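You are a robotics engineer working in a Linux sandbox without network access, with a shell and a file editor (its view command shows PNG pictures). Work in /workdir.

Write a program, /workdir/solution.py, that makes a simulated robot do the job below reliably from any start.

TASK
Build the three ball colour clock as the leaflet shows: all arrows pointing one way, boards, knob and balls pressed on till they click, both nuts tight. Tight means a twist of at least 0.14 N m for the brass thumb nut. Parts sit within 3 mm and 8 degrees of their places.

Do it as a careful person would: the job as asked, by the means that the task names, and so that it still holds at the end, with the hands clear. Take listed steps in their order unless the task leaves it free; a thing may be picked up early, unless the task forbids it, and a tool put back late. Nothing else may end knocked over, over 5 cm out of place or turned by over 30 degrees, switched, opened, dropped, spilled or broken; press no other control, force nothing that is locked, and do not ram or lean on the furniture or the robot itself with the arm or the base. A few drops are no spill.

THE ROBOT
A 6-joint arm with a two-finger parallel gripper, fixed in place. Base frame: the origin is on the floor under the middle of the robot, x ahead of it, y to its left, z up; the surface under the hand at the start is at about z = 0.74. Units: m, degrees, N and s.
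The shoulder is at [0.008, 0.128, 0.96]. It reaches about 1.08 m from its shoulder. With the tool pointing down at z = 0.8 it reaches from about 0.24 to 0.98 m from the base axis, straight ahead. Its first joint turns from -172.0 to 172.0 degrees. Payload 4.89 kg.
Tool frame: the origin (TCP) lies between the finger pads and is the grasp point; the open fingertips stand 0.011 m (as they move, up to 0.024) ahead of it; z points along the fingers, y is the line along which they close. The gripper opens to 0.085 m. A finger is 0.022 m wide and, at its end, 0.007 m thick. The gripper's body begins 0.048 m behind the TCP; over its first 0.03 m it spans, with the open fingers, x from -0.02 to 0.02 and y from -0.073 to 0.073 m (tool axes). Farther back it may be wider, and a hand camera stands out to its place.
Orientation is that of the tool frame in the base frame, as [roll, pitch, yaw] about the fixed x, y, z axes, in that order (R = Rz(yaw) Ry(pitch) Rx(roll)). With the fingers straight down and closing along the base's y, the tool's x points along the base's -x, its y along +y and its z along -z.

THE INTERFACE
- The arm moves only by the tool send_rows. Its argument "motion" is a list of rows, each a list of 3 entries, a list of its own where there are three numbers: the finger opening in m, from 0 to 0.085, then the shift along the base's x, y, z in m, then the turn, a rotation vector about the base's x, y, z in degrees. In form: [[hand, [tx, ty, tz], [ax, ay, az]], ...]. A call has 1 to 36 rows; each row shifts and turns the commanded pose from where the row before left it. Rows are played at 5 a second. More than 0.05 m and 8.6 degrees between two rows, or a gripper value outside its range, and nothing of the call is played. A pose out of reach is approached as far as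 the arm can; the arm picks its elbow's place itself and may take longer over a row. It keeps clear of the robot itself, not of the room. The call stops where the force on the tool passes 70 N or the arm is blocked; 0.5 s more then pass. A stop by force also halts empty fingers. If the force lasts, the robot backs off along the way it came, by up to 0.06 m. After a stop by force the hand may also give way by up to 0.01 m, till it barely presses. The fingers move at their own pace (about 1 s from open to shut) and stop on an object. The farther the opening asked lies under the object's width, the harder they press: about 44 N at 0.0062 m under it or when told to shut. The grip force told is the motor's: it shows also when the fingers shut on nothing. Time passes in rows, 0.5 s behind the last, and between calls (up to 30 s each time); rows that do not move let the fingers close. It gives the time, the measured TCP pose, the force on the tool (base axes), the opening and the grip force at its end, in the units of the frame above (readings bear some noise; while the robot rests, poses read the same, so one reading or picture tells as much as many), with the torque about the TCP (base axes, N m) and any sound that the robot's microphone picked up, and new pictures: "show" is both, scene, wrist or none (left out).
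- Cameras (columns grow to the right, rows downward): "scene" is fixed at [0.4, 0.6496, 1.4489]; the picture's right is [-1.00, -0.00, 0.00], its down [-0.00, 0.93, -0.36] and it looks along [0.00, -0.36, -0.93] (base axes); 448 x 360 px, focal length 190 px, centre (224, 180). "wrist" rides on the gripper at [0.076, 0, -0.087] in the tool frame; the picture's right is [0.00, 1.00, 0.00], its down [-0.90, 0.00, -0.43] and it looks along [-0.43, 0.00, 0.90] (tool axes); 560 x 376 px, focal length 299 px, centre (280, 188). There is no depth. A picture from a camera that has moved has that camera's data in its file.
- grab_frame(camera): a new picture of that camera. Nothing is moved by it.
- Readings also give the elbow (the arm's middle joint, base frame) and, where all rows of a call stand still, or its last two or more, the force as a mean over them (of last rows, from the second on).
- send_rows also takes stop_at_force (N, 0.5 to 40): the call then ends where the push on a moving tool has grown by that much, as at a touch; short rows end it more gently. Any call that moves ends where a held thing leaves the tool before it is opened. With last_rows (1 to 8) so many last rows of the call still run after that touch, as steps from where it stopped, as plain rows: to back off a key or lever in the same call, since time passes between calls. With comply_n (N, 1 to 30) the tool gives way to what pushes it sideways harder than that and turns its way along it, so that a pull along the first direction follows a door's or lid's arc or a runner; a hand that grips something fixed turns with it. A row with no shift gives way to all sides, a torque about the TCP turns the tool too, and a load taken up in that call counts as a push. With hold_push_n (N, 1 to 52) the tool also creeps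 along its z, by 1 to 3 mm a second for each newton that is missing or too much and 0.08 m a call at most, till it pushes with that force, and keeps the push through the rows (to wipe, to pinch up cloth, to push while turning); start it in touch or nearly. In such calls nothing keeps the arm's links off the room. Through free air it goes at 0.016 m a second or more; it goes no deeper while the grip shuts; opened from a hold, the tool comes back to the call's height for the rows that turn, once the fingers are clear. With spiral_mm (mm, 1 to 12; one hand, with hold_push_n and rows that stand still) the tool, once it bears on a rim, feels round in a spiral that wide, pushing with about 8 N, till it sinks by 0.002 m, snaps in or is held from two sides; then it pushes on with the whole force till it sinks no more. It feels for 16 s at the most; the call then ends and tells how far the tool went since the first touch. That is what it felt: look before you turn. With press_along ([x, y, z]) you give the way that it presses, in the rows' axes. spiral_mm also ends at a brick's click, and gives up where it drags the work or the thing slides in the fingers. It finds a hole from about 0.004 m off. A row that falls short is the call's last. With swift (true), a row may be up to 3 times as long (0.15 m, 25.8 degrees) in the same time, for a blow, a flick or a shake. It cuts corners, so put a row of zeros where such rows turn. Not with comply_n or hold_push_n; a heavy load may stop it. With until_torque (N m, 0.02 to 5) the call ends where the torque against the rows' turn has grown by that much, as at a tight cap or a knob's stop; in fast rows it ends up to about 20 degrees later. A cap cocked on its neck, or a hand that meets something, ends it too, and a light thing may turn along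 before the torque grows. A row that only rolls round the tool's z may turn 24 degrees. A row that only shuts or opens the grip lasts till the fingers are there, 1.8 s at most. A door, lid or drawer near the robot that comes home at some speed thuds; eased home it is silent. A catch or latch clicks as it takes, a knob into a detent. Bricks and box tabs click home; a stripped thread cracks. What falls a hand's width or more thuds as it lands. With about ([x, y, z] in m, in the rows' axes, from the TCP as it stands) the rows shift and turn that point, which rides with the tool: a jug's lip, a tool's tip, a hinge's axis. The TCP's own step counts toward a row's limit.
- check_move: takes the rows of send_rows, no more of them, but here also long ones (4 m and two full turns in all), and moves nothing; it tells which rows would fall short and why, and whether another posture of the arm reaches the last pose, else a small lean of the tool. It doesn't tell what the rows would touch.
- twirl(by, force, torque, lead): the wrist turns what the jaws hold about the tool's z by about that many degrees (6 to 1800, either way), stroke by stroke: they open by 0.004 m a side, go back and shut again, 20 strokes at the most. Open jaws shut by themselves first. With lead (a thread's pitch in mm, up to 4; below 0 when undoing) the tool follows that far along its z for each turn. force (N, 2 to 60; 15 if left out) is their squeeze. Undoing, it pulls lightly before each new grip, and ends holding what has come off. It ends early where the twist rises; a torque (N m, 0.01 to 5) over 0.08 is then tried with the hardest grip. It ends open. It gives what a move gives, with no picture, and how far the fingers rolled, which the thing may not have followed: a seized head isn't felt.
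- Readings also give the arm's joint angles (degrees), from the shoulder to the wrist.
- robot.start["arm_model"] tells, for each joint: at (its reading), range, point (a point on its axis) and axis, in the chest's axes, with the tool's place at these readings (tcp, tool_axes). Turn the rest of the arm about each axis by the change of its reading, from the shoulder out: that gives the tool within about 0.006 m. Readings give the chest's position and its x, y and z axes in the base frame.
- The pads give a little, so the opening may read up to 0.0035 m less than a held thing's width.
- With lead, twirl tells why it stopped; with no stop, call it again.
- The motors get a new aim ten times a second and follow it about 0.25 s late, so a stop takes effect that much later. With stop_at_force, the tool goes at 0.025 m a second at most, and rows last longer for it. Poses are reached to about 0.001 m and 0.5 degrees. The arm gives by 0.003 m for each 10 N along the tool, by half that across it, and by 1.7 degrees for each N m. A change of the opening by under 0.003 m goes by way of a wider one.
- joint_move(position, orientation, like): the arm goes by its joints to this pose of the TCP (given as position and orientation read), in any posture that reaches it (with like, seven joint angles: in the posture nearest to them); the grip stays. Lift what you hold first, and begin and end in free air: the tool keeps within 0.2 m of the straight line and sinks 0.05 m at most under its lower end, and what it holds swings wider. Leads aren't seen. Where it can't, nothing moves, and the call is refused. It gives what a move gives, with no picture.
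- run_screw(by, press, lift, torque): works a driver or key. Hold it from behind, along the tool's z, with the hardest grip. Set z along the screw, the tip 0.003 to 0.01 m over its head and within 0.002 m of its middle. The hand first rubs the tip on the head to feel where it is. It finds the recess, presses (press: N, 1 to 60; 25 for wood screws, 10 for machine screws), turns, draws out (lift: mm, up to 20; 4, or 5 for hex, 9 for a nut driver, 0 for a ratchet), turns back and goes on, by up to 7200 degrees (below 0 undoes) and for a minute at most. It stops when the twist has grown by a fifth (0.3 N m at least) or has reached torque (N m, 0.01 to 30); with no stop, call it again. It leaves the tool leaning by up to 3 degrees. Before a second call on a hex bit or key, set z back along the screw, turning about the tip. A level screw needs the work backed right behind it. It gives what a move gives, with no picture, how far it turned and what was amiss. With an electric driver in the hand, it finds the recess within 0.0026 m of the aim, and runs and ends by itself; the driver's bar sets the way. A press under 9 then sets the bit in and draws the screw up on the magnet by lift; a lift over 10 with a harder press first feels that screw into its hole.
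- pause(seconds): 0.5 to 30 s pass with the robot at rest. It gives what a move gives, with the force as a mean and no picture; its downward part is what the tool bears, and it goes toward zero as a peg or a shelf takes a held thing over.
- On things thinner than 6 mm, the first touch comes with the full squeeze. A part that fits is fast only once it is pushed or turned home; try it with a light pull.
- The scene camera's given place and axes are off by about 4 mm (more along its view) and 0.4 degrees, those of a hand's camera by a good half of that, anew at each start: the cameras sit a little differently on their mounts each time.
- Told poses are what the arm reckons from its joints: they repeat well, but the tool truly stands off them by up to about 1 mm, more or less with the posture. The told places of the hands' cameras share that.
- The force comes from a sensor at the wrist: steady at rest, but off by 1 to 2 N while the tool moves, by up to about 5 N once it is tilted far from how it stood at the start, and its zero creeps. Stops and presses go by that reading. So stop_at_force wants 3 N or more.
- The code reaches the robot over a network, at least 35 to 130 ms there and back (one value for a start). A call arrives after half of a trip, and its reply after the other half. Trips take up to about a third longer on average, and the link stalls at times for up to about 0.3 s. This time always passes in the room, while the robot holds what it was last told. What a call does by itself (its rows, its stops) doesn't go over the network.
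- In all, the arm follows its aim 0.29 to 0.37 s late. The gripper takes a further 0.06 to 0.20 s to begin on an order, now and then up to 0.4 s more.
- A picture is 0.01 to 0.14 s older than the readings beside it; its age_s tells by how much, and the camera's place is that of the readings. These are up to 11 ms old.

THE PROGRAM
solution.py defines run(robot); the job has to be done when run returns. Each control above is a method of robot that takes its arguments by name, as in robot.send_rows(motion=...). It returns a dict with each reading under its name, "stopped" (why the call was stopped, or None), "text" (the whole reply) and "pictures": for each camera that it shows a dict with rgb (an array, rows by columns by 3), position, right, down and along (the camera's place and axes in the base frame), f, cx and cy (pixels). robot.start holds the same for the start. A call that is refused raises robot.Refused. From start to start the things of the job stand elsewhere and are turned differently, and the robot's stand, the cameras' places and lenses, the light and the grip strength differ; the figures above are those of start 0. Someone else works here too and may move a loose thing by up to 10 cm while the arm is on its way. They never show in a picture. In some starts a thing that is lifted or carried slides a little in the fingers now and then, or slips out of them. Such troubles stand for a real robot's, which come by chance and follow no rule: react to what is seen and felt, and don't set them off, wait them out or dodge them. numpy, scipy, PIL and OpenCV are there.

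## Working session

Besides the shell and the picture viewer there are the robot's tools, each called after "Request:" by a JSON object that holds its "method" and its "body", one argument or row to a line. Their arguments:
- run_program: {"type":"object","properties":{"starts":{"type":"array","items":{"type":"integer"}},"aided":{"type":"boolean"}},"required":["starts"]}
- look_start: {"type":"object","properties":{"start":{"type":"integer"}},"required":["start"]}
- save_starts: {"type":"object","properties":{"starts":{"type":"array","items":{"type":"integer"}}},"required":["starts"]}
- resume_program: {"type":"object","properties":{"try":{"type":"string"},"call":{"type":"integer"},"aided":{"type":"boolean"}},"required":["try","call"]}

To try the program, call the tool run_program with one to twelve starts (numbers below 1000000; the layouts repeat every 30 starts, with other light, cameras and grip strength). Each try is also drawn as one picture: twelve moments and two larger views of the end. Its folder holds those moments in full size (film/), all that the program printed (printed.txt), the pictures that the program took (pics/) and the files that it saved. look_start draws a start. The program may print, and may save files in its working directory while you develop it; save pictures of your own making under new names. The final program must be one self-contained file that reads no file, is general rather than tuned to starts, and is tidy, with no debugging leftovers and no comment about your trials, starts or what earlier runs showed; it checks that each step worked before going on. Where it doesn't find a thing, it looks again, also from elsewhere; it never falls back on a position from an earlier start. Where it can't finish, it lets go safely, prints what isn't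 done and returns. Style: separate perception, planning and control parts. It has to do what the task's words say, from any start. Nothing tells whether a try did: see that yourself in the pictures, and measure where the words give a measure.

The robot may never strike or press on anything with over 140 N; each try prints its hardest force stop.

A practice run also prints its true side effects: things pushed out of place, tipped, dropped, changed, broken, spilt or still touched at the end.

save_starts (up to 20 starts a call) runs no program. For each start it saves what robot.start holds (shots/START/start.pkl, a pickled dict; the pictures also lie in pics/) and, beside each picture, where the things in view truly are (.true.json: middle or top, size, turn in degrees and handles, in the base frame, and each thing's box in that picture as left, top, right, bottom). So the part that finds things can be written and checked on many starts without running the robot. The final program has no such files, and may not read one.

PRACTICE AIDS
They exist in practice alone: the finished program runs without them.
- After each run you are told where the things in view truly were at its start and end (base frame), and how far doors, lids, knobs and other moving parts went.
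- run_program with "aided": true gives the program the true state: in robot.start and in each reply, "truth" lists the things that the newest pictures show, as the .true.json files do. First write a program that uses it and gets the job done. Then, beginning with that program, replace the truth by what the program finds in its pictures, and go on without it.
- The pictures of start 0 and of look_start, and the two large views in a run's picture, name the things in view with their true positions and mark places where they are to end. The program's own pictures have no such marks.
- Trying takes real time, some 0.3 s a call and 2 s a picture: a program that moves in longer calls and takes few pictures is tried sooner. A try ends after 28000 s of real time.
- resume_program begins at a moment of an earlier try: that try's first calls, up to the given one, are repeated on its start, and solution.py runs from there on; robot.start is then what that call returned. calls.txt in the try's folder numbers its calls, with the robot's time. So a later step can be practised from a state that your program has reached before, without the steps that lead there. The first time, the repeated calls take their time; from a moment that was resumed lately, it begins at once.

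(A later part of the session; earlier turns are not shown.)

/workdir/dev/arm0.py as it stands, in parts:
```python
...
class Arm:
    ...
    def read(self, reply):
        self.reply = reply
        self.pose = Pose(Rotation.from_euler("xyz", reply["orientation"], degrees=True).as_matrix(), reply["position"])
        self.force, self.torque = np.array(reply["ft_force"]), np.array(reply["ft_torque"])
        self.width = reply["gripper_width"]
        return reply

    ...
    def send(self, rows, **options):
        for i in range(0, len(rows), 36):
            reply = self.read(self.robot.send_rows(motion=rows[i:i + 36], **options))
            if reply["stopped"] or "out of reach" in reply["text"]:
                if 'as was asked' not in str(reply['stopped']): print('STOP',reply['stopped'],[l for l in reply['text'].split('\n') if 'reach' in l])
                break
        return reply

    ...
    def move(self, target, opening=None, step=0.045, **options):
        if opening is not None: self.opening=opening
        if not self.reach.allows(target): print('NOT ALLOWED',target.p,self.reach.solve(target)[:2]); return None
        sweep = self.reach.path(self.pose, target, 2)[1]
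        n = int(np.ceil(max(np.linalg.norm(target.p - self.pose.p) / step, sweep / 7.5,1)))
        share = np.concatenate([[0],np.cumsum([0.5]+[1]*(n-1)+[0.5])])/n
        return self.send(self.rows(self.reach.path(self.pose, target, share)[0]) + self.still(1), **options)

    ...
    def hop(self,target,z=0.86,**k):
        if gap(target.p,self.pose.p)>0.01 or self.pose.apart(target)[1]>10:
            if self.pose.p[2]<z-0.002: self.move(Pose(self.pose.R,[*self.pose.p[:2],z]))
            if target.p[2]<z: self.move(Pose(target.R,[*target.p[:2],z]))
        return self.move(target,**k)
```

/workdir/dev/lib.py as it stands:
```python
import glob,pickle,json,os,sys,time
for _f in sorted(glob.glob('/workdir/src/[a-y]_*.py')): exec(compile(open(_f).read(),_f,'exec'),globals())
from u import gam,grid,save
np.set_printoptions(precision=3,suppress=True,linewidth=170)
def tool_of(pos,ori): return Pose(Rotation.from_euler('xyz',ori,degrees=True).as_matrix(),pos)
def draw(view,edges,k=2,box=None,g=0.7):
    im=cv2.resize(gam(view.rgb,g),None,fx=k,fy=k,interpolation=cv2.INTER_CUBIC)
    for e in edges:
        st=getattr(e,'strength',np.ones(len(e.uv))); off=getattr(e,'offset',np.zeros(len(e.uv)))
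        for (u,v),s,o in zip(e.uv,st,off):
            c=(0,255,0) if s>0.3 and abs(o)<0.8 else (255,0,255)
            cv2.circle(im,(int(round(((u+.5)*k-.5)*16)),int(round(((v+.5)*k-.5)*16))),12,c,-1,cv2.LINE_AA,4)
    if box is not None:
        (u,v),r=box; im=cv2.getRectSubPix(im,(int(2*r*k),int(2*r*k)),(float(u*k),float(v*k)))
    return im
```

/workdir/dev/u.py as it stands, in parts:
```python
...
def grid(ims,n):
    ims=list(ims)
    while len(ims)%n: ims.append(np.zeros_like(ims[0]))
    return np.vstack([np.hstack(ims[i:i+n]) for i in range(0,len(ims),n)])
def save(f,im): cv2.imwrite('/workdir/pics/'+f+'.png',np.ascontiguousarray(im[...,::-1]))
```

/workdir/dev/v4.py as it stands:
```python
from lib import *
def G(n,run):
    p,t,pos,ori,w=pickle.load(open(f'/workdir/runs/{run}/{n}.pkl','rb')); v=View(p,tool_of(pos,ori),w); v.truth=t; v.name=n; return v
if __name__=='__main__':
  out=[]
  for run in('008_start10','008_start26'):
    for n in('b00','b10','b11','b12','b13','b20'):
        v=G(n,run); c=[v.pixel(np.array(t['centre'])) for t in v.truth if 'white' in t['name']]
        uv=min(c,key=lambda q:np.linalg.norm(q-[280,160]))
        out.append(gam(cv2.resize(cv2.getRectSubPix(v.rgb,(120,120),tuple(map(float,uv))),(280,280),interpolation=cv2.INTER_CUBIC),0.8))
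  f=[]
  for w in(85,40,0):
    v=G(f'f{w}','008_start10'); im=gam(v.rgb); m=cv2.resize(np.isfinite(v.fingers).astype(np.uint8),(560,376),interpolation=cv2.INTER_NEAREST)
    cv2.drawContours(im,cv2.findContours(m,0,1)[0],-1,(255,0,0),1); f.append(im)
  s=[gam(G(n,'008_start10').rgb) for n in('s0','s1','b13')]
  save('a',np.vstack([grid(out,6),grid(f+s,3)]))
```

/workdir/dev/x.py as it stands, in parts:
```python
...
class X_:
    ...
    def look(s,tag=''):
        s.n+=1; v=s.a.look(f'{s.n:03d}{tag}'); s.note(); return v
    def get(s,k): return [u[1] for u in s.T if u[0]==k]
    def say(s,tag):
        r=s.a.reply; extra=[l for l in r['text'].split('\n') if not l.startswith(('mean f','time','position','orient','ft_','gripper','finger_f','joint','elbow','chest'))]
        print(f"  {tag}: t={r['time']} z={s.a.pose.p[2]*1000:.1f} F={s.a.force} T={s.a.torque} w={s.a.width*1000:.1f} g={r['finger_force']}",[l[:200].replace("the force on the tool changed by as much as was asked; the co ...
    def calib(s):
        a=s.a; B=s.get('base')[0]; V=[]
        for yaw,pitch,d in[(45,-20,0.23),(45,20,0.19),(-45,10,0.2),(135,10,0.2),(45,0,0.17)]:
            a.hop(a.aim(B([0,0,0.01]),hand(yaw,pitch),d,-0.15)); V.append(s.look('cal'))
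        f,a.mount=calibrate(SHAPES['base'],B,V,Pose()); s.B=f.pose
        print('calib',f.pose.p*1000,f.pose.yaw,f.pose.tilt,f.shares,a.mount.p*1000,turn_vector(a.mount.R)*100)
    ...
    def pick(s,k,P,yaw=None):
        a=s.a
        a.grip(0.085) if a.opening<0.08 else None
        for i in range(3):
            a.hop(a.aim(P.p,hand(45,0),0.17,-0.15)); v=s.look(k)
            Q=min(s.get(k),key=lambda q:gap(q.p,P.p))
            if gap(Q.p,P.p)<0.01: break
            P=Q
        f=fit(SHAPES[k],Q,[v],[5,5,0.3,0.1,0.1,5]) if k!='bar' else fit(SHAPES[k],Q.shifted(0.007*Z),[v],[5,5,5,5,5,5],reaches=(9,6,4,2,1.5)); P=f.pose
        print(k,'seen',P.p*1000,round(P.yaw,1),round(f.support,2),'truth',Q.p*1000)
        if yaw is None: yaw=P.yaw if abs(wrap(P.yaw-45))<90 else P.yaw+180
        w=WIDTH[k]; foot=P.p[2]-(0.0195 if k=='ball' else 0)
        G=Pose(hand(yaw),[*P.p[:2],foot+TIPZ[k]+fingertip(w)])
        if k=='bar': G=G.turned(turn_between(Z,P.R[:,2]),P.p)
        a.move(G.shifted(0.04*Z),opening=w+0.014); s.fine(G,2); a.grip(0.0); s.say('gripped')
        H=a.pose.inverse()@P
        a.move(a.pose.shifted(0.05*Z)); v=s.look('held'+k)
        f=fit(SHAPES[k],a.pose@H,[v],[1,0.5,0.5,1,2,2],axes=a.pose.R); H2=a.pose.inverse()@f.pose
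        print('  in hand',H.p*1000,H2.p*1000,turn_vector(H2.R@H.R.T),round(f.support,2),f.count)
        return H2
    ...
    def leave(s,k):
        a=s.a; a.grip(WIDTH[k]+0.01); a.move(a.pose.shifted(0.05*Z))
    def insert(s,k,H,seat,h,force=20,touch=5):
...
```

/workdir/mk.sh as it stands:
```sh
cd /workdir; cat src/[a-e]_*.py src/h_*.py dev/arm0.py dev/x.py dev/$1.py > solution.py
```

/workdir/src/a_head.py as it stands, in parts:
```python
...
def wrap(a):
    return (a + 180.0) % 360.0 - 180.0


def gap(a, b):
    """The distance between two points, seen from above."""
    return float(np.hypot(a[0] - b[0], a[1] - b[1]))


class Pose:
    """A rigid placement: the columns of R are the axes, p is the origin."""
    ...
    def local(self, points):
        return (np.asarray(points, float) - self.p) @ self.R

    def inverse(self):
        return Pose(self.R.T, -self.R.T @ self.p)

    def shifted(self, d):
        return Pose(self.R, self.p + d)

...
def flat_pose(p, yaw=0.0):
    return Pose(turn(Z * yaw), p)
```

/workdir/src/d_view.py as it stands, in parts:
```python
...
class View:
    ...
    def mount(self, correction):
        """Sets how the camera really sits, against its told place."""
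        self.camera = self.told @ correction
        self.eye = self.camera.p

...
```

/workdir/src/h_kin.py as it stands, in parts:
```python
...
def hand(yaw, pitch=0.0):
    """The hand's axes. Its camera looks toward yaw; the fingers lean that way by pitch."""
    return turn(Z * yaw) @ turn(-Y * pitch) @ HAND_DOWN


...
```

View /workdir/start0/pics/000_scene.png

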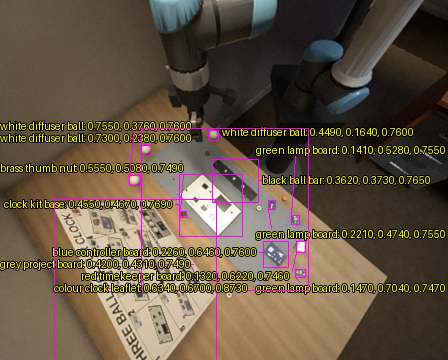

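```bash
cd /workdir && ls runs/010_start28 | head -100; cat runs/010_start28/printed.txt | cut -c1-260 | head -150
```

```text
001.pkl
002.pkl
003cal.pkl
004cal.pkl
005cal.pkl
006cal.pkl
007cal.pkl
008red.pkl
009heldred.pkl
010overred.pkl
011donered.pkl
012blue.pkl
013heldblue.pkl
014overblue.pkl
015doneblue.pkl
016green.pkl
017heldgreen.pkl
018overgreen.pkl
019donegreen.pkl
020green.pkl
021heldgreen.pkl
022overgreen.pkl
023donegreen.pkl
024green.pkl
025heldgreen.pkl
026overgreen.pkl
027donegreen.pkl
028knob.pkl
029heldknob.pkl
030overknob.pkl
031doneknob.pkl
032spacer.pkl
033heldspacer.pkl
034overspacer.pkl
035donespacer.pkl
036spacer.pkl
037heldspacer.pkl
038overspacer.pkl
039donespacer.pkl
040bar.pkl
041heldbar.pkl
042overbar.pkl
043donebar.pkl
044nut.pkl
045heldnut.pkl
046overnut.pkl
047tw.pkl
048tw.pkl
049tw.pkl
050tw.pkl
051nut.pkl
052heldnut.pkl
053overnut.pkl
054tw.pkl
055tw.pkl
056tw.pkl
057tw.pkl
058ball.pkl
059heldball.pkl
060overball.pkl
061doneball.pkl
062ball.pkl
063heldball.pkl
064overball.pkl
065doneball.pkl
066ball.pkl
067heldball.pkl
068overball.pkl
069doneball.pkl
calls.txt
film
film.png
pics
printed.txt
solution.py
calib [489.95 503.03 748.59] -44.82545460132357 0.14385951371734745 [0.9397563255363399, 0.7541059149203012, 0.9212387885046007, 0.9361004173301807, 0.9349118038181139] [-0.95  2.04 -0.21] [23.33 13.69  4.43]
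red seen [400.26 711.78 748.11] -171.2 0.93 truth [401. 711. 748.]
  gripped: t=41.4 z=775.0 F=[-0.2 -0.2 -0.4] T=[ 0.02 -0.05  0.03] w=24.0 g=20.0 []
  in hand [ 0.64  0.5  26.88] [-0.06  0.2  26.62] [-0.13  0.29 -0.13] 0.72 192
  over: hand [ 0.02 -0.11 -0.14 -0.05 -0.93  0.23] 0.57 base [-0.05  0.27 -0.12 -0.    0.05 -0.03] 0.82 333
  at [ 0.53  0.44 10.13  0.05  0.02 -0.04]
   [-0.64 -0.17  6.13 -0.05  0.12 -0.14]
  touch: t=59.6 z=790.9 F=[-0.2  0.3 -0.7] T=[0.02 0.05 0.03] w=24.0 g=20.0 ['stopped in row 7: F']
   [-0.67 -0.13 -0.97 -0.25  0.22 -0.04]
  press: t=62.6 z=783.8 F=[-5.4 -2.1 11.3] T=[-0.04  0.17  0.02] w=24.0 g=19.9 ['heard: snap']
  truth [(array([ 61.68, -32.11,  14.72]), 1, [0.757, 0.769])]
blue seen [162.04 777.99 740.58] 58.1 0.84 truth [163. 777. 740.]
  gripped: t=80.3 z=764.6 F=[ 0.  -0.6  2.4] T=[ 0.02 -0.02  0.04] w=46.0 g=19.5 []
  in hand [ 0.26 -0.65 24.02] [-0.   -0.08 23.38] [0.02 0.13 0.04] 0.71 277
  over: hand [ 0.53  0.09 -0.26 -0.11 -0.42 -0.02] 0.67 base [ 0.41 -0.25  0.   -0.    0.02  0.06] 0.83 490
  at [-0.22  0.12 11.28 -0.17  0.24 -0.25]
   [-0.54 -0.13  0.47 -0.07  0.04 -0.25]
  touch: t=99.4 z=782.1 F=[-0.5 -0.3 -1.6] T=[-0.07 -0.12  0.02] w=46.0 g=20.2 ['heard: snap', 'stopped in row 14: F']
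   [-0.29 -0.03 -1.63 -0.17  0.14 -0.25]
  press: t=102.4 z=780.0 F=[-0.2  0.   1.3] T=[-0.08  0.03  0.02] w=46.0 g=19.7 ['stopped in row 12: F']
  truth [(array([-34.3 , -32.64,  21.48]), 0, [0.758, 0.782])]
green seen [237.11 449.47 740.01] -25.3 0.86 truth [237. 449. 740.]
  gripped: t=119.2 z=766.1 F=[0.1 0.4 0.5] T=[-0.04 -0.01  0.04] w=20.0 g=19.8 []
  in hand [-0.16 -0.02 26.09] [-0.63 -0.05 25.83] [-0.03  0.78  0.06] 0.67 159
  over: hand [ 0.06  0.04 -0.08 -0.02 -0.    0.11] 0.56 base [ 0.04 -0.18  0.11 -0.   -0.04 -0.08] 0.71 441
  at [-0.2   0.22 11.05  0.17 -0.24 -0.25]
   [ 0.45 -0.    3.46  0.17 -0.24 -0.25]
  touch: t=135.8 z=787.9 F=[ 0.5  0.2 -0.3] T=[-0.02 -0.07  0.05] w=20.0 g=19.6 ['stopped in row 10: F']
   [ 0.49 -0.08 -0.55  0.17 -0.14 -0.25]
  press: t=138.8 z=783.9 F=[-3.1 -3.8 14.3] T=[-0.04  0.14  0.02] w=20.0 g=19.8 ['heard: snap']
  truth [(array([-45.56,  29.67,  16.29]), 0, [0.757, 0.772])]
green seen [238.4  449.66 790.  ] -24.3 0.07 truth [237. 449. 790.]
  gripped: t=156.3 z=816.4 F=[ 0.1  0.1 -0.3] T=[-0.02  0.01 -0.02] w=0.0 g=14.9 []
  in hand [-0.84  0.39 26.39] [-1.04  0.37 26.37] [-0.01  0.14 -0.01] 0.03 72
  over: hand [-1.16  0.08 -0.18  0.06  1.43  0.1 ] 0.37 base [-0.11  0.13  0.08  0.    0.02  0.06] 0.52 344
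  at [-0.02 -0.26 11.68  0.18 -0.15  0.32]
   [ 0.02 -0.34  3.68  0.18 -0.05  0.32]
  touch: t=172.3 z=788.5 F=[ 0.  -0.1  0. ] T=[-0.02 -0.01  0.04] w=0.0 g=14.6 ['stopped in row 12: F']
   [ 0.02 -0.53  3.68  0.08 -0.05  0.32]
  press: t=174.9 z=788.5 F=[-0.1 -0.3  0.8] T=[0.02 0.   0.03] w=0.0 g=15.1 ['stopped in row 10: F']
  truth []
green seen [238.37 449.63 790.  ] -24.5 0.07 truth [237. 449. 790.]
  gripped: t=192.2 z=815.3 F=[ 0.1 -0.2 -0.2] T=[0.01 0.   0.02] w=0.0 g=15.9 []
  in hand [ 0.37 -0.43 25.3 ] [ 0.47 -0.42 25.32] [ 0.01 -0.14 -0.1 ] 0.07 78
  over: hand [-1.11 -0.13 -0.17 -0.1   1.52 -0.27] 0.32 base [-0.04 -0.3   0.04 -0.   -0.    0.05] 0.61 337
  at [-0.53 -0.62 11.16 -0.38 -0.34  0.07]
   [-0.35 -0.7   4.86 -0.38 -0.24  0.07]
  touch: t=207.4 z=788.6 F=[-0.3 -0.3  1.4] T=[-0.01  0.    0.02] w=0.0 g=16.0 ['stopped in row 8: F']
   [-0.43 -0.94  4.85 -0.28 -0.04  0.07]
  press: t=210.2 z=788.6 F=[-0.6 -0.7  1.6] T=[ 0.01 -0.01  0.04] w=0.0 g=16.1 ['stopped in row 11: F']
  truth []
knob seen [369.91 327.08 739.98] -93.0 0.69 truth [370. 326. 740.]
  gripped: t=227.9 z=772.5 F=[ 9.4 -0.4 17. ] T=[ 0.1  -0.4  -0.08] w=18.0 g=20.0 []
  in hand [ 0.69  5.11 32.45] [ 0.69  5.07 32.44] [-0.02 -0.08  0.  ] 0.09 91
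  over: hand [ 0.01 -0.11  0.02 -0.07  0.   -0.  ] 0.21 base [-0.2   0.54 -0.04 -0.01  0.02 -0.15] 0.69 450
  at [-1.09 -0.29 12.19  0.19 -0.   -0.1 ]
   [-1.01  0.2   8.19  0.19 -0.   -0.1 ]
  touch: t=246.7 z=814.3 F=[-0.3 -0.1  0.7] T=[ 0.01 -0.08  0.01] w=18.0 g=20.1 ['stopped in row 9: F']
   [-0.51  1.25  0.89  0.19 -0.    0.  ]
  press: t=249.7 z=807.0 F=[-0.2  1.1 11.4] T=[ 0.03 -0.08  0.01] w=18.0 g=19.4 []
  truth []
spacer seen [279.84 760.07 740.04] 169.0 0.87 truth [281. 759. 740.]
  gripped: t=268.3 z=773.0 F=[-2.6 -8.8 15.4] T=[-0.3   0.   -0.03] w=14.8 g=19.7 []
  in hand [ 0.36  2.07 32.95] [-0.06  2.22 32.89] [-0.01  0.41 -0.  ] 0.38 85
  over: hand [-0.47 -1.09 -0.05 -1.07  1.1   0.07] 0.4 base [ 0.42 -0.04 -0.07 -0.01 -0.07  0.1 ] 0.61 341
  at [ 0.66  0.88 37.41 -0.06 -0.05  0.12]
   [ 0.36  0.47 -0.89 -0.06 -0.05  0.12]
  touch: t=291.3 z=790.7 F=[ 0.  -0.5  0.3] T=[ 0.05 -0.02  0.03] w=14.8 g=20.2 ['stopped in row 4: F']
  truth [(array([-94.83,  29.62,  18.25]), 0, [0.758, 0.776])]
spacer seen [280.5  400.66 740.03] -134.0 0.9 truth [281. 400. 740.]
  gripped: t=308.4 z=769.1 F=[-0.2 -0.5  0.1] T=[ 0.04 -0.04  0.  ] w=14.8 g=19.7 []
  in hand [-0.17 -0.08 29.07] [-0.49 -0.1  29.05] [-0.02 -0.13 -0.  ] 0.7 62
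  over: hand [ 0.19  0.11 -0.07  0.14  0.32 -0.  ] 0.76 base [-0.25 -0.14  0.06 -0.01 -0.01 -0.09] 0.82 337
  at [-0.05  0.24 37.03 -0.04  0.23 -0.11]
   [ 0.13 -0.38 -0.47 -0.04  0.23 -0.11]
  touch: t=333.0 z=787.1 F=[ 0.  -0.3  0.8] T=[ 0.01 -0.01  0.01] w=14.8 g=19.3 ['stopped in row 4: F']
  truth [(array([96.13, 29.37, 18.41]), 0, [0.758, 0.776])]
bar seen [339.38 488.2  757.59] -36.3 0.82 truth [340. 488. 748.]
  gripped: t=352.5 z=776.9 F=[-1.  -0.5  0.4] T=[ 0.03 -0.19  0.02] w=38.0 g=19.9 []
  in hand [-0.32 -0.6  19.41] [-0.08 -0.01 18.95] [-0.25  0.5   0.06] 0.81 225
  over: hand [-0.09  0.02  0.09 -0.11 -0.18 -0.03] 0.87 base [ 0.06 -0.23 -0.17  0.01 -0.03  0.09] 0.6 333
  at [-0.06  0.22 18.63  0.19  0.03  0.28]
   [-0.17  0.68  0.02  0.19  0.23  0.18]
  touch: t=371.1 z=795.6 F=[-0.3 -0.4  0.6] T=[ 0.09 -0.04  0.01] w=38.0 g=19.9 ['stopped in row 22: F']
  truth [(array([ 0.5 , 30.42, 34.47]), 0, [0.776, 0.79])]
nut seen [629.67 515.35 739.94] 14.0 0.82 truth [630. 514. 740.]
  gripped: t=388.2 z=772.7 F=[ -1.1 -10.4  15.3] T=[-0.39 -0.01  0.06] w=22.0 g=19.8 []
  in hand [ 1.06  3.25 32.74] [ 0.61  3.17 32.67] [-0.03  0.28 -0.  ] 0.18 76
  over: hand [-0.08 -0.22 -0.03 -0.11  0.07  0.  ] 0.21 base [ 0.26  0.55 -0.   -0.   -0.    0.21] 0.38 354
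  at [0.16 0.39 7.64 0.11 0.17 0.09]
   [0.02 0.53 2.94 0.11 0.17 0.09]
  touch: t=404.9 z=823.2 F=[-0.6 -0.5  0.5] T=[ 0.06 -0.1  -0.01] w=22.0 g=19.8 ['stopped in row 9: F']
  twirl: t=425.3 z=827.5 F=[-0.3 -0.8  0.3] T=[ 0.09 -0.09  0.01] w=0.0 g=16.6 ['fingers rolled: 60.0', 'strokes: 1', 'stopped: the grip shut on nothing']
  truth [(array([-88.36,  20.6 ,  43.41]), -14.0, 90, [0.777, 0.808])]
  twirl: t=427.5 z=827.4 F=[-0.6 -0.4  0. ] T=[ 0.04 -0.11  0.01] w=0.0 g=16.2 ['fingers rolled: 0.0', 'strokes: 0', 'stopped: the jaws are shut, and hold nothing']
  truth [(array([-88.36,  20.6 ,  43.41]), -14.0, 90, [0.777, 0.808])]
  twirl: t=429.7 z=827.4 F=[-0.7 -0.5  0.3] T=[ 0.06 -0.12  0.01] w=0.0 g=16.3 ['fingers rolled: 0.0', 'strokes: 0', 'stopped: the jaws are shut, and hold nothing']
  truth [(array([-88.36,  20.6 ,  43.41]), -14.0, 90, [0.777, 0.808])]
  twirl: t=431.9 z=827.4 F=[-0.6 -0.2  0. ] T=[ 0.01 -0.12  0.  ] w=0.0 g=16.4 ['fingers rolled: 0.0', 'strokes: 0', 'stopped: the jaws are shut, and hold nothing']
  truth [(array([-88.36,  20.6 ,  43.41]), -14.0, 90, [0.777, 0.808])]
nut seen [629.78 513.56 782.  ] 17.0 0.09 truth [630. 514. 782.]
  gripped: t=444.9 z=810.7 F=[-0.8 -0.4  0.5] T=[ 0.05 -0.15  0.01] w=0.0 g=14.5 []
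  in hand [ 0.12 -0.14 28.7 ] [ 0.12 -0.14 28.7 ] [ 0.  0. -0.] 0.0 0
  over: hand [ 0.  0.  0.  0. -0. -0.] 0.0 base [-0.24 -0.52  0.04 -0.   -0.   -0.17] 0.65 341
  at [-0.94 -0.03  8.09 -0.1  -0.09  0.16]
   [-0.14 -0.48 -1.   -0.1   0.01  0.16]
  touch: t=461.2 z=815.2 F=[-0.6 -0.2  0.8] T=[ 0.01 -0.11  0.03] w=0.0 g=14.5 ['stopped in row 11: F']
  twirl: t=465.6 z=815.2 F=[-0.5  0.1  0.6] T=[-0.01 -0.08  0.02] w=0.0 g=16.5 ['fingers rolled: 0.0', 'strokes: 0', 'stopped: the jaws are shut, and hold nothing']
  truth []
  twirl: t=467.8 z=815.2 F=[-0.3 -0.1  0.5] T=[ 0.02 -0.05  0.03] w=0.0 g=15.3 ['fingers rolled: 0.0', 'strokes: 0', 'stopped: the jaws are shut, and hold nothing']
  truth []
  twirl: t=470.0 z=815.2 F=[-0.4 -0.1  0.6] T=[ 0.02 -0.08  0.03] w=0.0 g=16.1 ['fingers rolled: 0.0', 'strokes: 0', 'stopped: the jaws are shut, and hold nothing']
  truth []
  twirl: t=472.2 z=815.2 F=[-0.6  0.   0.5] T=[ 0.   -0.1   0.03] w=0.0 g=16.6 ['fingers rolled: 0.0', 'strokes: 0', 'stopped: the jaws are shut, and hold nothing']
  truth []
ball seen [493.89 260.17 767.93] -81.8 0.84 truth [494. 259. 768.]
  gripped: t=487.5 z=781.8 F=[-1.4 -0.4  0.4] T=[ 0.04 -0.25  0.01] w=39.6 g=20.0 []
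  in hand [ 0.34 -0.51 13.87] [-0.19 -0.06 13.38] [ 0. -0. -0.] 0.96 62
  over: hand [ 0.37  0.05 -0.31  0.    0.    0.  ] 0.79 base [-0.    0.22 -0.07  0.02  0.01  0.03] 0.56 586
  at [-0.56 -0.78 12.28 -0.1   0.28 -0.16]
   [-0.55 -0.52  0.68 -0.1   0.28 -0.16]
  touch: t=507.9 z=814.8 F=[-0.7  0.   1.4] T=[ 0.   -0.12  0.01] w=39.6 g=19.6 ['heard: snap', 'stopped in row 16: F']
   [-0.25  1.42 -3.72  0.4   0.28 -0.17]
  press: t=510.9 z=810.4 F=[-1.  -0.1 16.3] T=[ 0.09 -0.19 -0.01] w=39.6 g=19.5 []
  truth [(array([-45.3 ,  31.19,  52.44]), 0, [0.782, 0.821])]
ball seen [494.35 259.77 819.  ] -81.0 0.11 truth [494. 259. 819.]
  gripped: t=528.3 z=832.7 F=[-0.7  0.   0.6] T=[-0.01 -0.1   0.  ] w=0.0 g=14.3 []
  in hand [-0.13 -0.   13.7 ] [-0.09  0.   13.7 ] [-0. -0. -0.] 0.03 45
  over: hand [-0.71  0.22 -0.09 -0.   -0.   -0.  ] 0.29 base [-0.    0.26 -0.05  0.   -0.02 -0.09] 0.49 438
  at [ 0.14  0.22 12.64 -0.02 -0.39 -0.17]
   [-0.13  0.75 -0.46 -0.02 -0.39 -0.17]
  touch: t=547.8 z=814.1 F=[-0.3  0.1  1.1] T=[-0.03 -0.07  0.  ] w=0.0 g=10.7 ['stopped in row 16: F']
   [-0.06  1.15 -0.47 -0.12 -0.09 -0.17]
  press: t=550.7 z=814.1 F=[0.2 0.5 1.8] T=[-0.06  0.    0.01] w=0.0 g=9.7 ['stopped in row 12: F']
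  truth []
ball seen [493.79 258.83 819.  ] -81.0 0.08 truth [494. 259. 819.]
  gripped: t=566.6 z=833.0 F=[-0.1  0.6  0.3] T=[-0.09 -0.02  0.01] w=0.0 g=16.7 []
  in hand [ 0.01 -0.56 14.  ] [-0.07 -0.52 13.98] [ 0. -0.  0.] 0.06 46
  over: hand [-0.44 -0.1  -0.04  0.   -0.    0.  ] 0.2 base [ 0.11 -0.37 -0.02  0.   -0.01 -0.06] 0.56 431
  at [ 0.17  0.47 13.15 -0.01  0.1  -0.02]
   [ 0.12  0.95 -0.76  0.09  0.1  -0.02]
  touch: t=585.8 z=814.1 F=[-0.3  0.   4.4] T=[-0.03  0.    0.01] w=0.0 g=16.7 []
   [ 0.26  1.14 -0.66  0.29  0.1   0.08]
  press: t=588.7 z=814.2 F=[-0.1 -0.1  3.7] T=[-0.06  0.02  0.01] w=0.0 g=16.0 ['stopped in row 12: F']
  truth []
```

```bash
cd /workdir/dev && rm -f ../pics/a.png && python -c "
from v4 import *
ims=[gam(G(n,'010_start28').rgb) for n in ('001','002','028knob','029heldknob','044nut','046overnut')]
save('a',grid(ims,3))
"
```

```text
(no output)
```

View /workdir/pics/a.png

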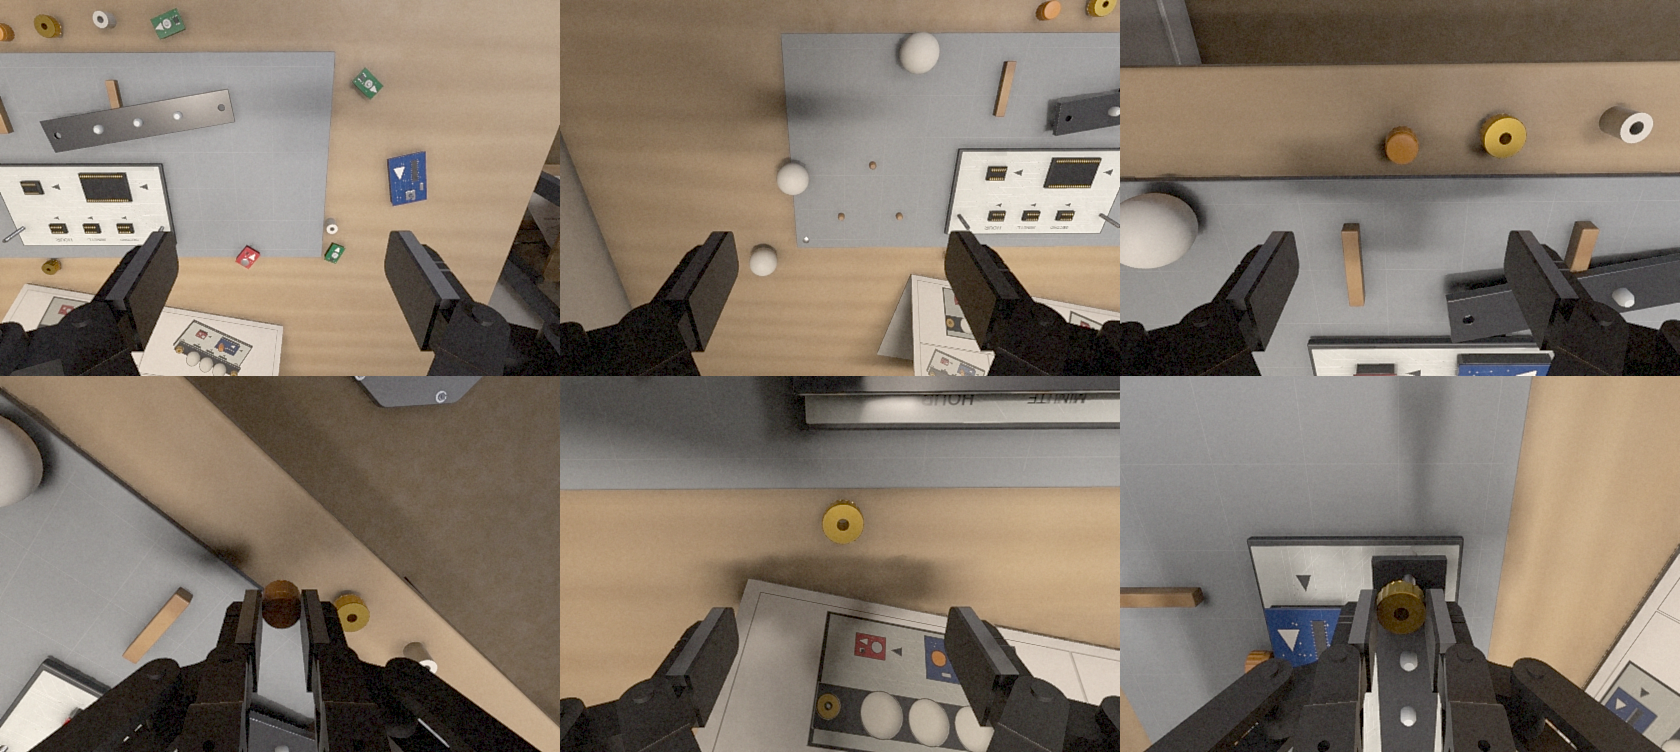

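```bash
cd /workdir && python - <<'E'
s=open('dev/x.py').read()
s=s.replace("""            if k:
                s.T=""","""            if k and not (s.a.width<0.07 and s.a.reply['finger_force']>3 and np.linalg.norm(np.array(t['centre'])-s.a.pose.p)<0.04):
                s.T=""")
s=s.replace("""        if yaw is None: yaw=""","""        s.T=[u for u in s.T if not(u[0]==k and gap(u[1].p,Q.p)<0.015)]
        if yaw is None and k in('knob','nut','spacer','ball'): yaw=45
        if yaw is None: yaw=""")
s=s.replace("        H=a.pose.inverse()@P\n","        H=a.pose.inverse()@P; H.p[1]=0\n")
open('dev/x.py','w').write(s)
E
cat > dev/e7.py <<'E'
SEAT={'knob':flat_pose([-0.015,-0.032,0.025]),'bar':flat_pose([0,0.03,0.028]),'red':flat_pose([0.06,-0.032,0.01]),'blue':flat_pose([-0.035,-0.032,0.01])}
def run(robot):
    s=X_(robot); a=s.a
    a.move(Pose(hand(45),[0.22,0.6,1.02])); s.look(); a.move(Pose(hand(45),[0.6,0.25,1.02])); s.look()
    s.calib()
    def loose(k): return [p for p in s.get(k) if not(np.abs(s.B.local(p.p)[:2])<[0.11,0.063]).all()]
    def do(k,seat,h,force=20,yaw=None,leave=True):
        H=s.pick(k,loose(k)[0],yaw)
        if k in('knob','spacer','nut','ball'):
            H=Pose(hand(s.B.yaw).T@s.B.R,H.p)
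        if k=='bar' and abs(wrap((a.pose@H).yaw-s.B.yaw))>90: H=H@flat_pose([0,0,0],180)
        a.hop((s.B@seat).shifted((h+0.003)*Z)@H.inverse(),0.86)
        H=s.insert(k,H,seat,h,force)
        if leave:
            s.leave(k); s.look('done'+k); print('  truth',[(s.B.local(u[2]['centre'])*1000,u[2]['tilt'],u[2]['foot_top_z']) for u in s.T if u[0]==k and gap(u[1].p,(s.B@seat).p)<0.03])
        return H
    do('red',SEAT['red'],0.011); do('blue',SEAT['blue'],0.011)
    for x in(-0.046,0,0.046): do('green',flat_pose([x,0.03,0.01]),0.011)
    do('knob',SEAT['knob'],0.013)
    for x in(-0.096,0.096): do('spacer',flat_pose([x,0.03,0.01]),0.037,0)
    do('bar',SEAT['bar'],0.019,0)
    for x in(-0.096,):
        seat=flat_pose([x,0.03,0.033])
        H=do('nut',seat,0.014,0,leave=False)
        pickle.dump((s.B.R,s.B.p,H.R,H.p,a.mount.R,a.mount.p),open('state.pkl','wb'))
        print('STATE',s.B.p.tolist(),s.B.yaw,H.p.tolist())
E
sh mk.sh e7
```

```text
(no output)
```

Request:
{"method": "run_program", "body": {
  "starts": [28],
  "aided": true
}}

```text
start 28: the program ran to its end; ended at 413 s after 270 calls; force stops 0; side effects: clock nut1 is still touched; picture: runs/013_start28/film.png
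truly, at the start (base frame, m): clock kit base middle [0.491, 0.502, 0.769], turned -45.0 degrees; black ball bar middle [0.34, 0.488, 0.763], turned -36.0 degrees; cream spacer middle [0.281, 0.4, 0.749], turned -134.0 degrees; blue controller board middle [0.163, 0.777, 0.752], turned 58.0 degrees; red timekeeper board middle [0.401, 0.711, 0.754], turned -171.0 degrees; green lamp board middle [0.237, 0.449, 0.747], turned -26.0 degrees; green lamp board middle [0.126, 0.645, 0.747], turned 94.0 degrees; green lamp board middle [0.31, 0.8, 0.747], turned -159.0 degrees; orange setting knob middle [0.37, 0.326, 0.747], turned -93.0 degrees; brass thumb nut middle [0.329, 0.36, 0.747], turned 45.0 degrees; brass thumb nut middle [0.63, 0.514, 0.747], turned 17.0 degrees; white diffuser ball middle [0.494, 0.259, 0.768], turned -82.0 degrees; white diffuser ball middle [0.825, 0.316, 0.76], turned -55.0 degrees; white diffuser ball middle [0.693, 0.259, 0.768], turned 11.0 degrees; grey project board middle [0.455, 0.467, 0.749], turned -45.0 degrees
truly, at the end (base frame, m): clock kit base middle [0.491, 0.502, 0.769], turned -45.0 degrees; black ball bar middle [0.511, 0.523, 0.783], turned -45.0 degrees; cream spacer middle [0.443, 0.592, 0.767], turned 75.0 degrees; blue controller board middle [0.443, 0.504, 0.77], turned -45.0 degrees; red timekeeper board middle [0.511, 0.437, 0.763], turned -45.0 degrees; green lamp board middle [0.311, 0.8, 0.747], turned -157.0 degrees; brass thumb nut middle [0.329, 0.36, 0.747], turned 45.0 degrees; brass thumb nut middle [0.444, 0.591, 0.794], turned -73.0 degrees; white diffuser ball middle [0.494, 0.259, 0.768], turned -82.0 degrees; grey project board middle [0.455, 0.467, 0.749], turned -45.0 degrees; colour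 clock leaflet middle [0.666, 0.729, 0.873], turned -58.0 degrees
rd: snap']
  truth [(array([-14.68, -32.58,  31.72]), 0, [0.772, 0.787])]
spacer seen [279.77 760.12 740.04] 169.0 0.86 truth [281. 759. 740.]
  gripped: t=275.4 z=773.1 F=[ 1.5 -8.  16.4] T=[-0.19 -0.18 -0.05] w=14.4 g=19.8 []
  in hand [ 0.44  0.   33.05] [-0.11  0.   32.88] [-0.02  0.56 -0.  ] 0.74 59
  over: hand [ 0.02  0.04 -0.05  0.08  0.32 -0.  ] 0.65 base [ 0.04  0.21 -0.08 -0.01 -0.06  0.04] 0.53 342
  at [-0.21  0.23 36.6  -0.01 -0.02  0.13]
   [-0.15  0.1  -0.8   0.09 -0.02  0.13]
  touch: t=299.8 z=790.4 F=[ 1.1 -0.7  4.1] T=[ 0.   -0.05  0.01] w=14.4 g=19.9 []
  truth [(array([-96.27,  29.88,  18.63]), 0, [0.758, 0.776])]
spacer seen [280.67 400.63 740.03] -134.0 0.89 truth [281. 400. 740.]
  gripped: t=316.8 z=769.0 F=[-0.2 -0.3  0. ] T=[ 0.06 -0.07  0.  ] w=14.8 g=19.5 []
  in hand [-0.03  0.   28.97] [-0.17  0.   28.99] [ 0.02 -0.13  0.  ] 0.75 61
  over: hand [ 0.2   0.07 -0.06  0.13  0.41 -0.  ] 0.73 base [-0.2   0.02  0.05 -0.01 -0.01 -0.1 ] 0.79 336
  at [-0.37  0.64 36.24  0.17  0.22  0.03]
   [ 0.18 -0.05 -0.26  0.17  0.22  0.03]
  touch: t=341.2 z=786.8 F=[-0.2 -0.5  0.6] T=[ 0.03 -0.05  0.03] w=14.8 g=19.9 ['stopped in row 4: F']
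  truth [(array([96.16, 29.25, 18.87]), 0, [0.758, 0.776])]
bar seen [339.29 488.29 757.68] -36.3 0.84 truth [340. 488. 748.]
  gripped: t=360.4 z=777.6 F=[-0.4 -0.2  0.6] T=[ 0.04 -0.08 -0.01] w=38.0 g=20.1 []
  in hand [ 0.65  0.   19.94] [ 0.52  0.03 20.16] [-0.54  0.55 -0.01] 0.81 228
  over: hand [-0.21 -0.    0.27 -0.2  -0.2  -0.02] 0.86 base [-0.11 -0.12 -0.01  0.   -0.01 -0.  ] 0.61 352
  at [-0.01 -0.32 18.71 -0.25 -0.16 -0.11]
   [-0.2  -0.21  0.51 -0.25  0.04 -0.11]
  touch: t=378.7 z=797.2 F=[-0.4 -0.3  1.1] T=[ 0.13 -0.01 -0.01] w=38.0 g=19.4 ['stopped in row 22: F']
  truth [(array([ 0.68, 29.03, 34.74]), 0, [0.776, 0.79])]
nut seen [629.54 515.55 739.94] 13.0 0.82 truth [630. 514. 740.]
  gripped: t=395.2 z=768.7 F=[-0.3 -0.2  0.6] T=[ 0.07 -0.06  0.  ] w=22.0 g=19.5 []
  in hand [ 0.71  0.   28.76] [ 0.41 -0.03 28.7 ] [ 0.03 -0.09 -0.  ] 0.81 66
  over: hand [ 0.12  0.03 -0.1   0.05 -0.16  0.  ] 0.77 base [ 0.15  0.83 -0.06 -0.   -0.02  0.31] 0.37 337
  at [-0.06  0.19 13.79 -0.17 -0.04  0.01]
   [ 0.87  0.24  6.4  -0.17 -0.04  0.01]
  touch: t=413.0 z=816.3 F=[-0.3 -0.7  0.8] T=[ 0.03 -0.08  0.01] w=22.0 g=19.9 ['stopped in row 10: F']
STATE [0.4902086014898009, 0.5037827034361274, 0.7481651869518748] -44.513795036565575 [0.0005252451741720177, 2.319020541929895e-06, 0.028593054241908722]
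```

```bash
cd /workdir && cat runs/013_start28/printed.txt | cut -c1-200 | sed -n 2,62p; tail -5 runs/013_start28/calls.txt
```

```text
red seen [400.13 711.67 748.06] -171.2 0.93 truth [401. 711. 748.]
  gripped: t=41.1 z=774.2 F=[ 0.1  0.3 -0.5] T=[-0.04 -0.01  0.02] w=24.0 g=20.0 []
  in hand [ 0.75  0.   26.14] [-0.06  0.01 25.91] [-0.08 -0.7   0.47] 0.72 192
  over: hand [ 0.07  0.02 -0.1  -0.04 -0.22 -0.12] 0.54 base [ 0.02  0.28 -0.08  0.02  0.06 -0.02] 0.85 322
  at [ 0.92 -0.18 11.53 -0.24 -0.02 -0.1 ]
   [-0.53 -0.09  4.33  0.26  0.08 -0.19]
  touch: t=59.9 z=788.3 F=[ 0.5  0.6 -0.6] T=[0.06 0.04 0.02] w=24.0 g=19.3 ['stopped in row 11: F']
   [-0.41 -0.08 -0.57  0.46  0.28 -0.09]
  press: t=63.0 z=783.4 F=[-4.1  0.6 14.9] T=[0.04 0.14 0.01] w=24.0 g=19.6 ['heard: snap']
  truth [(array([ 61.64, -32.11,  14.83]), 0, [0.758, 0.769])]
blue seen [161.91 778.05 740.53] 58.0 0.87 truth [163. 777. 740.]
  gripped: t=80.5 z=763.8 F=[ 0.2 -0.3 -0.1] T=[0.04 0.01 0.01] w=46.0 g=20.0 []
  in hand [-0.1   0.   23.27] [-0.15  0.04 22.58] [ 0.14  0.02 -0.04] 0.66 280
  over: hand [ 0.64 -0.   -0.45  0.1  -0.17 -0.01] 0.66 base [ 0.24 -0.17  0.02  0.02  0.06  0.1 ] 0.8 530
  at [-0.37 -0.57 11.67 -0.04  0.02 -0.33]
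   [-0.6  -0.29  0.47 -0.04 -0.08 -0.43]
  touch: t=99.8 z=780.9 F=[ 0.4  0.1 -0.4] T=[-0.05  0.05  0.05] w=46.0 g=19.5 ['heard: snap', 'stopped in row 14: F']
   [-0.45 -0.25 -0.33  0.06 -0.08 -0.34]
  press: t=102.7 z=780.1 F=[-0.4 -0.2  1.1] T=[-0.03 -0.06  0.04] w=46.0 g=20.4 ['stopped in row 12: F']
  truth [(array([-34.2 , -32.68,  21.69]), 0, [0.758, 0.782])]
green seen [236.97 449.2  739.99] -25.3 0.85 truth [237. 449. 740.]
  gripped: t=120.6 z=766.1 F=[0.2 0.1 1.1] T=[ 0.02 -0.06  0.04] w=20.0 g=19.5 []
  in hand [ 0.39  0.   26.11] [ 0.33  0.05 25.94] [ 0.02 -0.36  0.22] 0.63 164
  over: hand [ 0.06  0.01 -0.04 -0.03 -0.3  -0.  ] 0.53 base [-0.21 -0.47  0.15  0.   -0.01 -0.04] 0.72 434
  at [-0.05  0.09 11.13 -0.   -0.06  0.07]
   [ 0.29 -0.01  4.03  0.1  -0.16  0.07]
  touch: t=136.1 z=788.4 F=[ 0.6  0.5 -0.6] T=[-0.08 -0.1   0.03] w=20.0 g=20.0 ['stopped in row 11: F']
   [ 0.16  0.09 -0.47 -0.   -0.16  0.07]
  press: t=139.1 z=783.9 F=[-0.1 -2.5 14. ] T=[-0.1  -0.1   0.01] w=20.0 g=19.8 ['heard: snap']
  truth [(array([-45.51,  30.03,  16.52]), 1, [0.757, 0.772])]
green seen [125.38 646.16 740.07] 94.3 0.81 truth [126. 645. 740.]
  gripped: t=157.1 z=766.3 F=[0.2 0.2 0. ] T=[-0.05  0.03  0.01] w=20.0 g=19.8 []
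  in hand [ 0.33  0.   26.23] [ 0.22 -0.   26.04] [-0.03  0.68  0.14] 0.68 161
  over: hand [-0.    0.01 -0.14 -0.07 -0.59  0.02] 0.57 base [-0.07  0.13 -0.14  0.02  0.01  0.14] 0.52 390
  at [-0.29  0.29 10.63 -0.1   0.17  0.14]
   [ 0.76 -0.28  3.44 -0.1   0.07  0.14]
  touch: t=176.2 z=787.6 F=[ 1.2  0.  -1.1] T=[-0.04  0.    0.05] w=20.0 g=19.7 ['stopped in row 10: F']
   [ 0.65  0.26 -0.46  0.    0.17  0.14]
  press: t=179.2 z=783.7 F=[-3.3 -4.  14.5] T=[-0.06  0.07  0.04] w=20.0 g=19.7 ['heard: snap']
  truth [(array([ 1.37, 29.88, 16.74]), 0, [0.758, 0.772])]
green seen [308.66 801.58 740.03] -159.1 0.81 truth [310. 800. 740.]
  gripped: t=197.2 z=776.5 F=[ 1.7 -6.8 28.9] T=[-0.19 -0.05  0.  ] w=3.6 g=15.6 []
STOP stopped in row 4: the held thing left the tool; the commanded pose is now the measured one []
  in hand [ 2.05  0.   36.48] [ 2.42  0.31 36.54] [ 0.24 -0.45  0.7 ] 0.19 96
  over: hand [ 1.59  0.21  0.17  0.08 -0.59  0.87] 0.29 base [ 0.14  0.25 -0.07  0.01 -0.03 -0.11] 0.83 382
  at [ 0.09  0.13 11.33  0.09  0.13  0.04]
   [-0.38 -0.37 -3.07  0.09  0.13  0.04]
  touch: t=216.7 z=791.7 F=[ 0.1 -0.3 -0.4] T=[ 0.03 -0.01  0.02] w=0.0 g=16.0 []
   [-0.09  0.05 -6.37  0.09  0.13  0.04]
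  press: t=220.0 z=788.4 F=[-0.4 -1.1  1.4] T=[0.04 0.04 0.02] w=0.0 g=16.3 ['stopped in row 12: F']
  truth []
knob seen [369.86 327.06 739.96] -93.1 0.62 truth [370. 326. 740.]
  gripped: t=236.7 z=767.8 F=[-0.1  0.1  0. ] T=[-0.02 -0.03  0.02] w=18.0 g=19.6 []
  in hand [ 0.12  0.   27.84] [ 0.02  0.03 27.97] [ 0.05 -0.57  0.  ] 0.61 91
  over: hand [ 0.04 -0.    0.04 -0.03 -0.41 -0.  ] 0.71 base [ 0.2  -0.16  0.08  0.02  0.03  0.07] 0.62 452
  at [ 0.43  0.54 13.11  0.24  0.05  0.07]
   [0.04 0.2  0.21 0.14 0.05 0.07]
  touch: t=255.4 z=801.5 F=[-0.7 -0.5  0.5] T=[ 0.01 -0.1   0.03] w=18.0 g=19.8 ['stopped in row 16: F']
   [ 0.05 -0.18 -7.49  0.24  0.05  0.07]
  press: t=258.5 z=793.8 F=[-2.3 -2.1 10.6] T=[-0.02 -0.01  0.05] w=18.0 g=19.8 ['heard: snap']
  truth [(array([-14.68, -32.58,  31.72]), 0, [0.772, 0.787])]
266 406.6 s grab_frame
267 407.9 s send_rows
268 409.2 s send_rows
269 410.4 s send_rows
270 413.0 s send_rows
```

```bash
cd /workdir && cat > dev/e8.py <<'E'
def run(robot):
    s=X_(robot); a=s.a; a.opening=0.0
    print(robot.start['joint angles'], a.reach.ranges)
    def tr():
        s.a.truth=robot.grab_frame(camera='wrist').get('truth',[])
        print('     ',[(t['centre'],t['yaw'],t['tilt'],t['foot_top_z']) for t in a.truth if 'brass' in t['name'] and gap(t['centre'],a.pose.p)<0.04 or 'base' in t['name']])
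    s.say('start'); tr()
    for i in range(4):
        a.send([[0.0,[0,0,0],[0,0,-7.5]]]*8,hold_push_n=4); s.say('turn'); tr()
    a.read(robot.twirl(by=360,force=15,torque=0.2,lead=1.0)); s.say('twirl'); tr()
    for i in range(3):
        a.read(robot.twirl(by=1200,force=15,torque=0.2,lead=1.0)); s.say('twirl'); tr()
        if a.reply['stopped']: break
    print(a.reply['text'])
E
sh mk.sh e8
```

```text
(no output)
```

Request:
{"method": "resume_program", "body": {
  "try": "013_start28",
  "call": 270,
  "aided": true
}}

```text
start 28: the program ran to its end; ended at 650 s after 17 calls; force stops 0; side effects: none; picture: runs/014_start28/film.png
truly, at the start (base frame, m): clock kit base middle [0.491, 0.502, 0.769], turned -45.0 degrees; black ball bar middle [0.34, 0.488, 0.763], turned -36.0 degrees; cream spacer middle [0.281, 0.4, 0.749], turned -134.0 degrees; blue controller board middle [0.163, 0.777, 0.752], turned 58.0 degrees; red timekeeper board middle [0.401, 0.711, 0.754], turned -171.0 degrees; green lamp board middle [0.237, 0.449, 0.747], turned -26.0 degrees; green lamp board middle [0.126, 0.645, 0.747], turned 94.0 degrees; green lamp board middle [0.31, 0.8, 0.747], turned -159.0 degrees; orange setting knob middle [0.37, 0.326, 0.747], turned -93.0 degrees; brass thumb nut middle [0.329, 0.36, 0.747], turned 45.0 degrees; brass thumb nut middle [0.63, 0.514, 0.747], turned 17.0 degrees; white diffuser ball middle [0.494, 0.259, 0.768], turned -82.0 degrees; white diffuser ball middle [0.825, 0.316, 0.76], turned -55.0 degrees; white diffuser ball middle [0.693, 0.259, 0.768], turned 11.0 degrees; grey project board middle [0.455, 0.467, 0.749], turned -45.0 degrees
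truly, at the end (base frame, m): clock kit base middle [0.491, 0.502, 0.769], turned -45.0 degrees; black ball bar middle [0.511, 0.523, 0.783], turned -45.0 degrees; blue controller board middle [0.443, 0.504, 0.77], turned -45.0 degrees; red timekeeper board middle [0.511, 0.437, 0.763], turned -45.0 degrees; green lamp board middle [0.311, 0.8, 0.747], turned -157.0 degrees; brass thumb nut middle [0.329, 0.36, 0.747], turned 45.0 degrees; brass thumb nut middle [0.444, 0.591, 0.788], turned -94.0 degrees; white diffuser ball middle [0.494, 0.259, 0.768], turned -82.0 degrees; grey project board middle [0.456, 0.467, 0.749], turned -45.0 degrees; colour clock leaflet middle [0.666, 0.729, 0.873], turned -58.0 degrees
 (row 4: joint 6 at its end (1 is at the shoulder); short by 0.0 m and 4.0 degrees)']
      [([0.491, 0.502, 0.769], -45.0, 0, [0.748, 0.791]), ([0.444, 0.591, 0.794], -157.0, 0, [0.787, 0.801])]
STOP None ['out of reach, approached as far as the arm can: row 1 (row 1: joint 6 at its end (1 is at the shoulder); short by 0.0 m and 7.0 degrees)']
  turn: t=417.6 z=815.8 F=[-3.2 -1.1  3. ] T=[ 0.   -0.09  0.  ] w=22.0 g=19.9 ['out of reach, approached as far as the arm can: row 1 (row 1: joint 6 at its end (1 is at the shoulder); short by 0.0 m and 7.0 degrees)']
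      [([0.491, 0.502, 0.769], -45.0, 0, [0.748, 0.791]), ([0.444, 0.591, 0.794], -157.0, 0, [0.787, 0.801])]
STOP None ['out of reach, approached as far as the arm can: row 1 (row 1: joint 6 at its end (1 is at the shoulder); short by 0.0 m and 7.0 degrees)']
  turn: t=418.5 z=815.8 F=[-3.4 -1.2  3. ] T=[ 0.   -0.12  0.  ] w=22.0 g=19.7 ['out of reach, approached as far as the arm can: row 1 (row 1: joint 6 at its end (1 is at the shoulder); short by 0.0 m and 7.0 degrees)']
      [([0.491, 0.502, 0.769], -45.0, 0, [0.748, 0.791]), ([0.444, 0.591, 0.794], -157.0, 0, [0.787, 0.801])]
  twirl: t=454.5 z=814.8 F=[-0.7 -0.7  0.2] T=[ 0.1  -0.11  0.  ] w=34.0 g=0.0 ['fingers rolled: 360.0', 'strokes: 4']
      [([0.491, 0.502, 0.769], -45.0, 0, [0.748, 0.791]), ([0.444, 0.591, 0.793], -157.0, 0, [0.786, 0.8])]
  twirl: t=516.8 z=812.2 F=[-1.   0.   0.3] T=[-0.02 -0.15  0.  ] w=33.6 g=0.2 ['fingers rolled: 1060.0', 'strokes: 7']
      [([0.491, 0.502, 0.769], -45.0, 0, [0.748, 0.791]), ([0.444, 0.591, 0.79], -124.0, 0, [0.783, 0.797])]
  twirl: t=585.9 z=811.0 F=[0.1 0.1 0.2] T=[-0.04 -0.01 -0.01] w=32.8 g=0.1 ['fingers rolled: 778.0', 'strokes: 7']
      [([0.491, 0.502, 0.769], -45.0, 0, [0.748, 0.791]), ([0.444, 0.591, 0.788], -92.0, 0, [0.781, 0.795])]
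  twirl: t=649.9 z=811.3 F=[-0.1  0.3  0.6] T=[-0.06 -0.05  0.  ] w=32.8 g=0.0 ['fingers rolled: 439.0', 'strokes: 8']
      [([0.491, 0.502, 0.769], -45.0, 0, [0.748, 0.791]), ([0.444, 0.591, 0.788], -94.0, 0, [0.781, 0.795])]
time: 649.9
position: [0.4429, 0.592, 0.8113]
orientation: [-179.0, -0.4, -87.2]
ft_force: [-0.1, 0.3, 0.6]
mean force: [-0.18, 0.35, 0.73]
ft_torque: [-0.06, -0.05, 0.0]
gripper_width: 0.0328
finger_force: 0.0
joint angles: [46.5, 40.3, 0.0, 85.9, 126.7, 90.9, -46.3]
elbow: [0.2441, 0.2037, 1.2842]
chest position: [-0.0, -0.0, 0.96]
chest axes: [[1.0, 0.0, 0.0], [0.0, 1.0, 0.0], [0.0, 0.0, 1.0]]
fingers rolled: 439.0
strokes: 8
```

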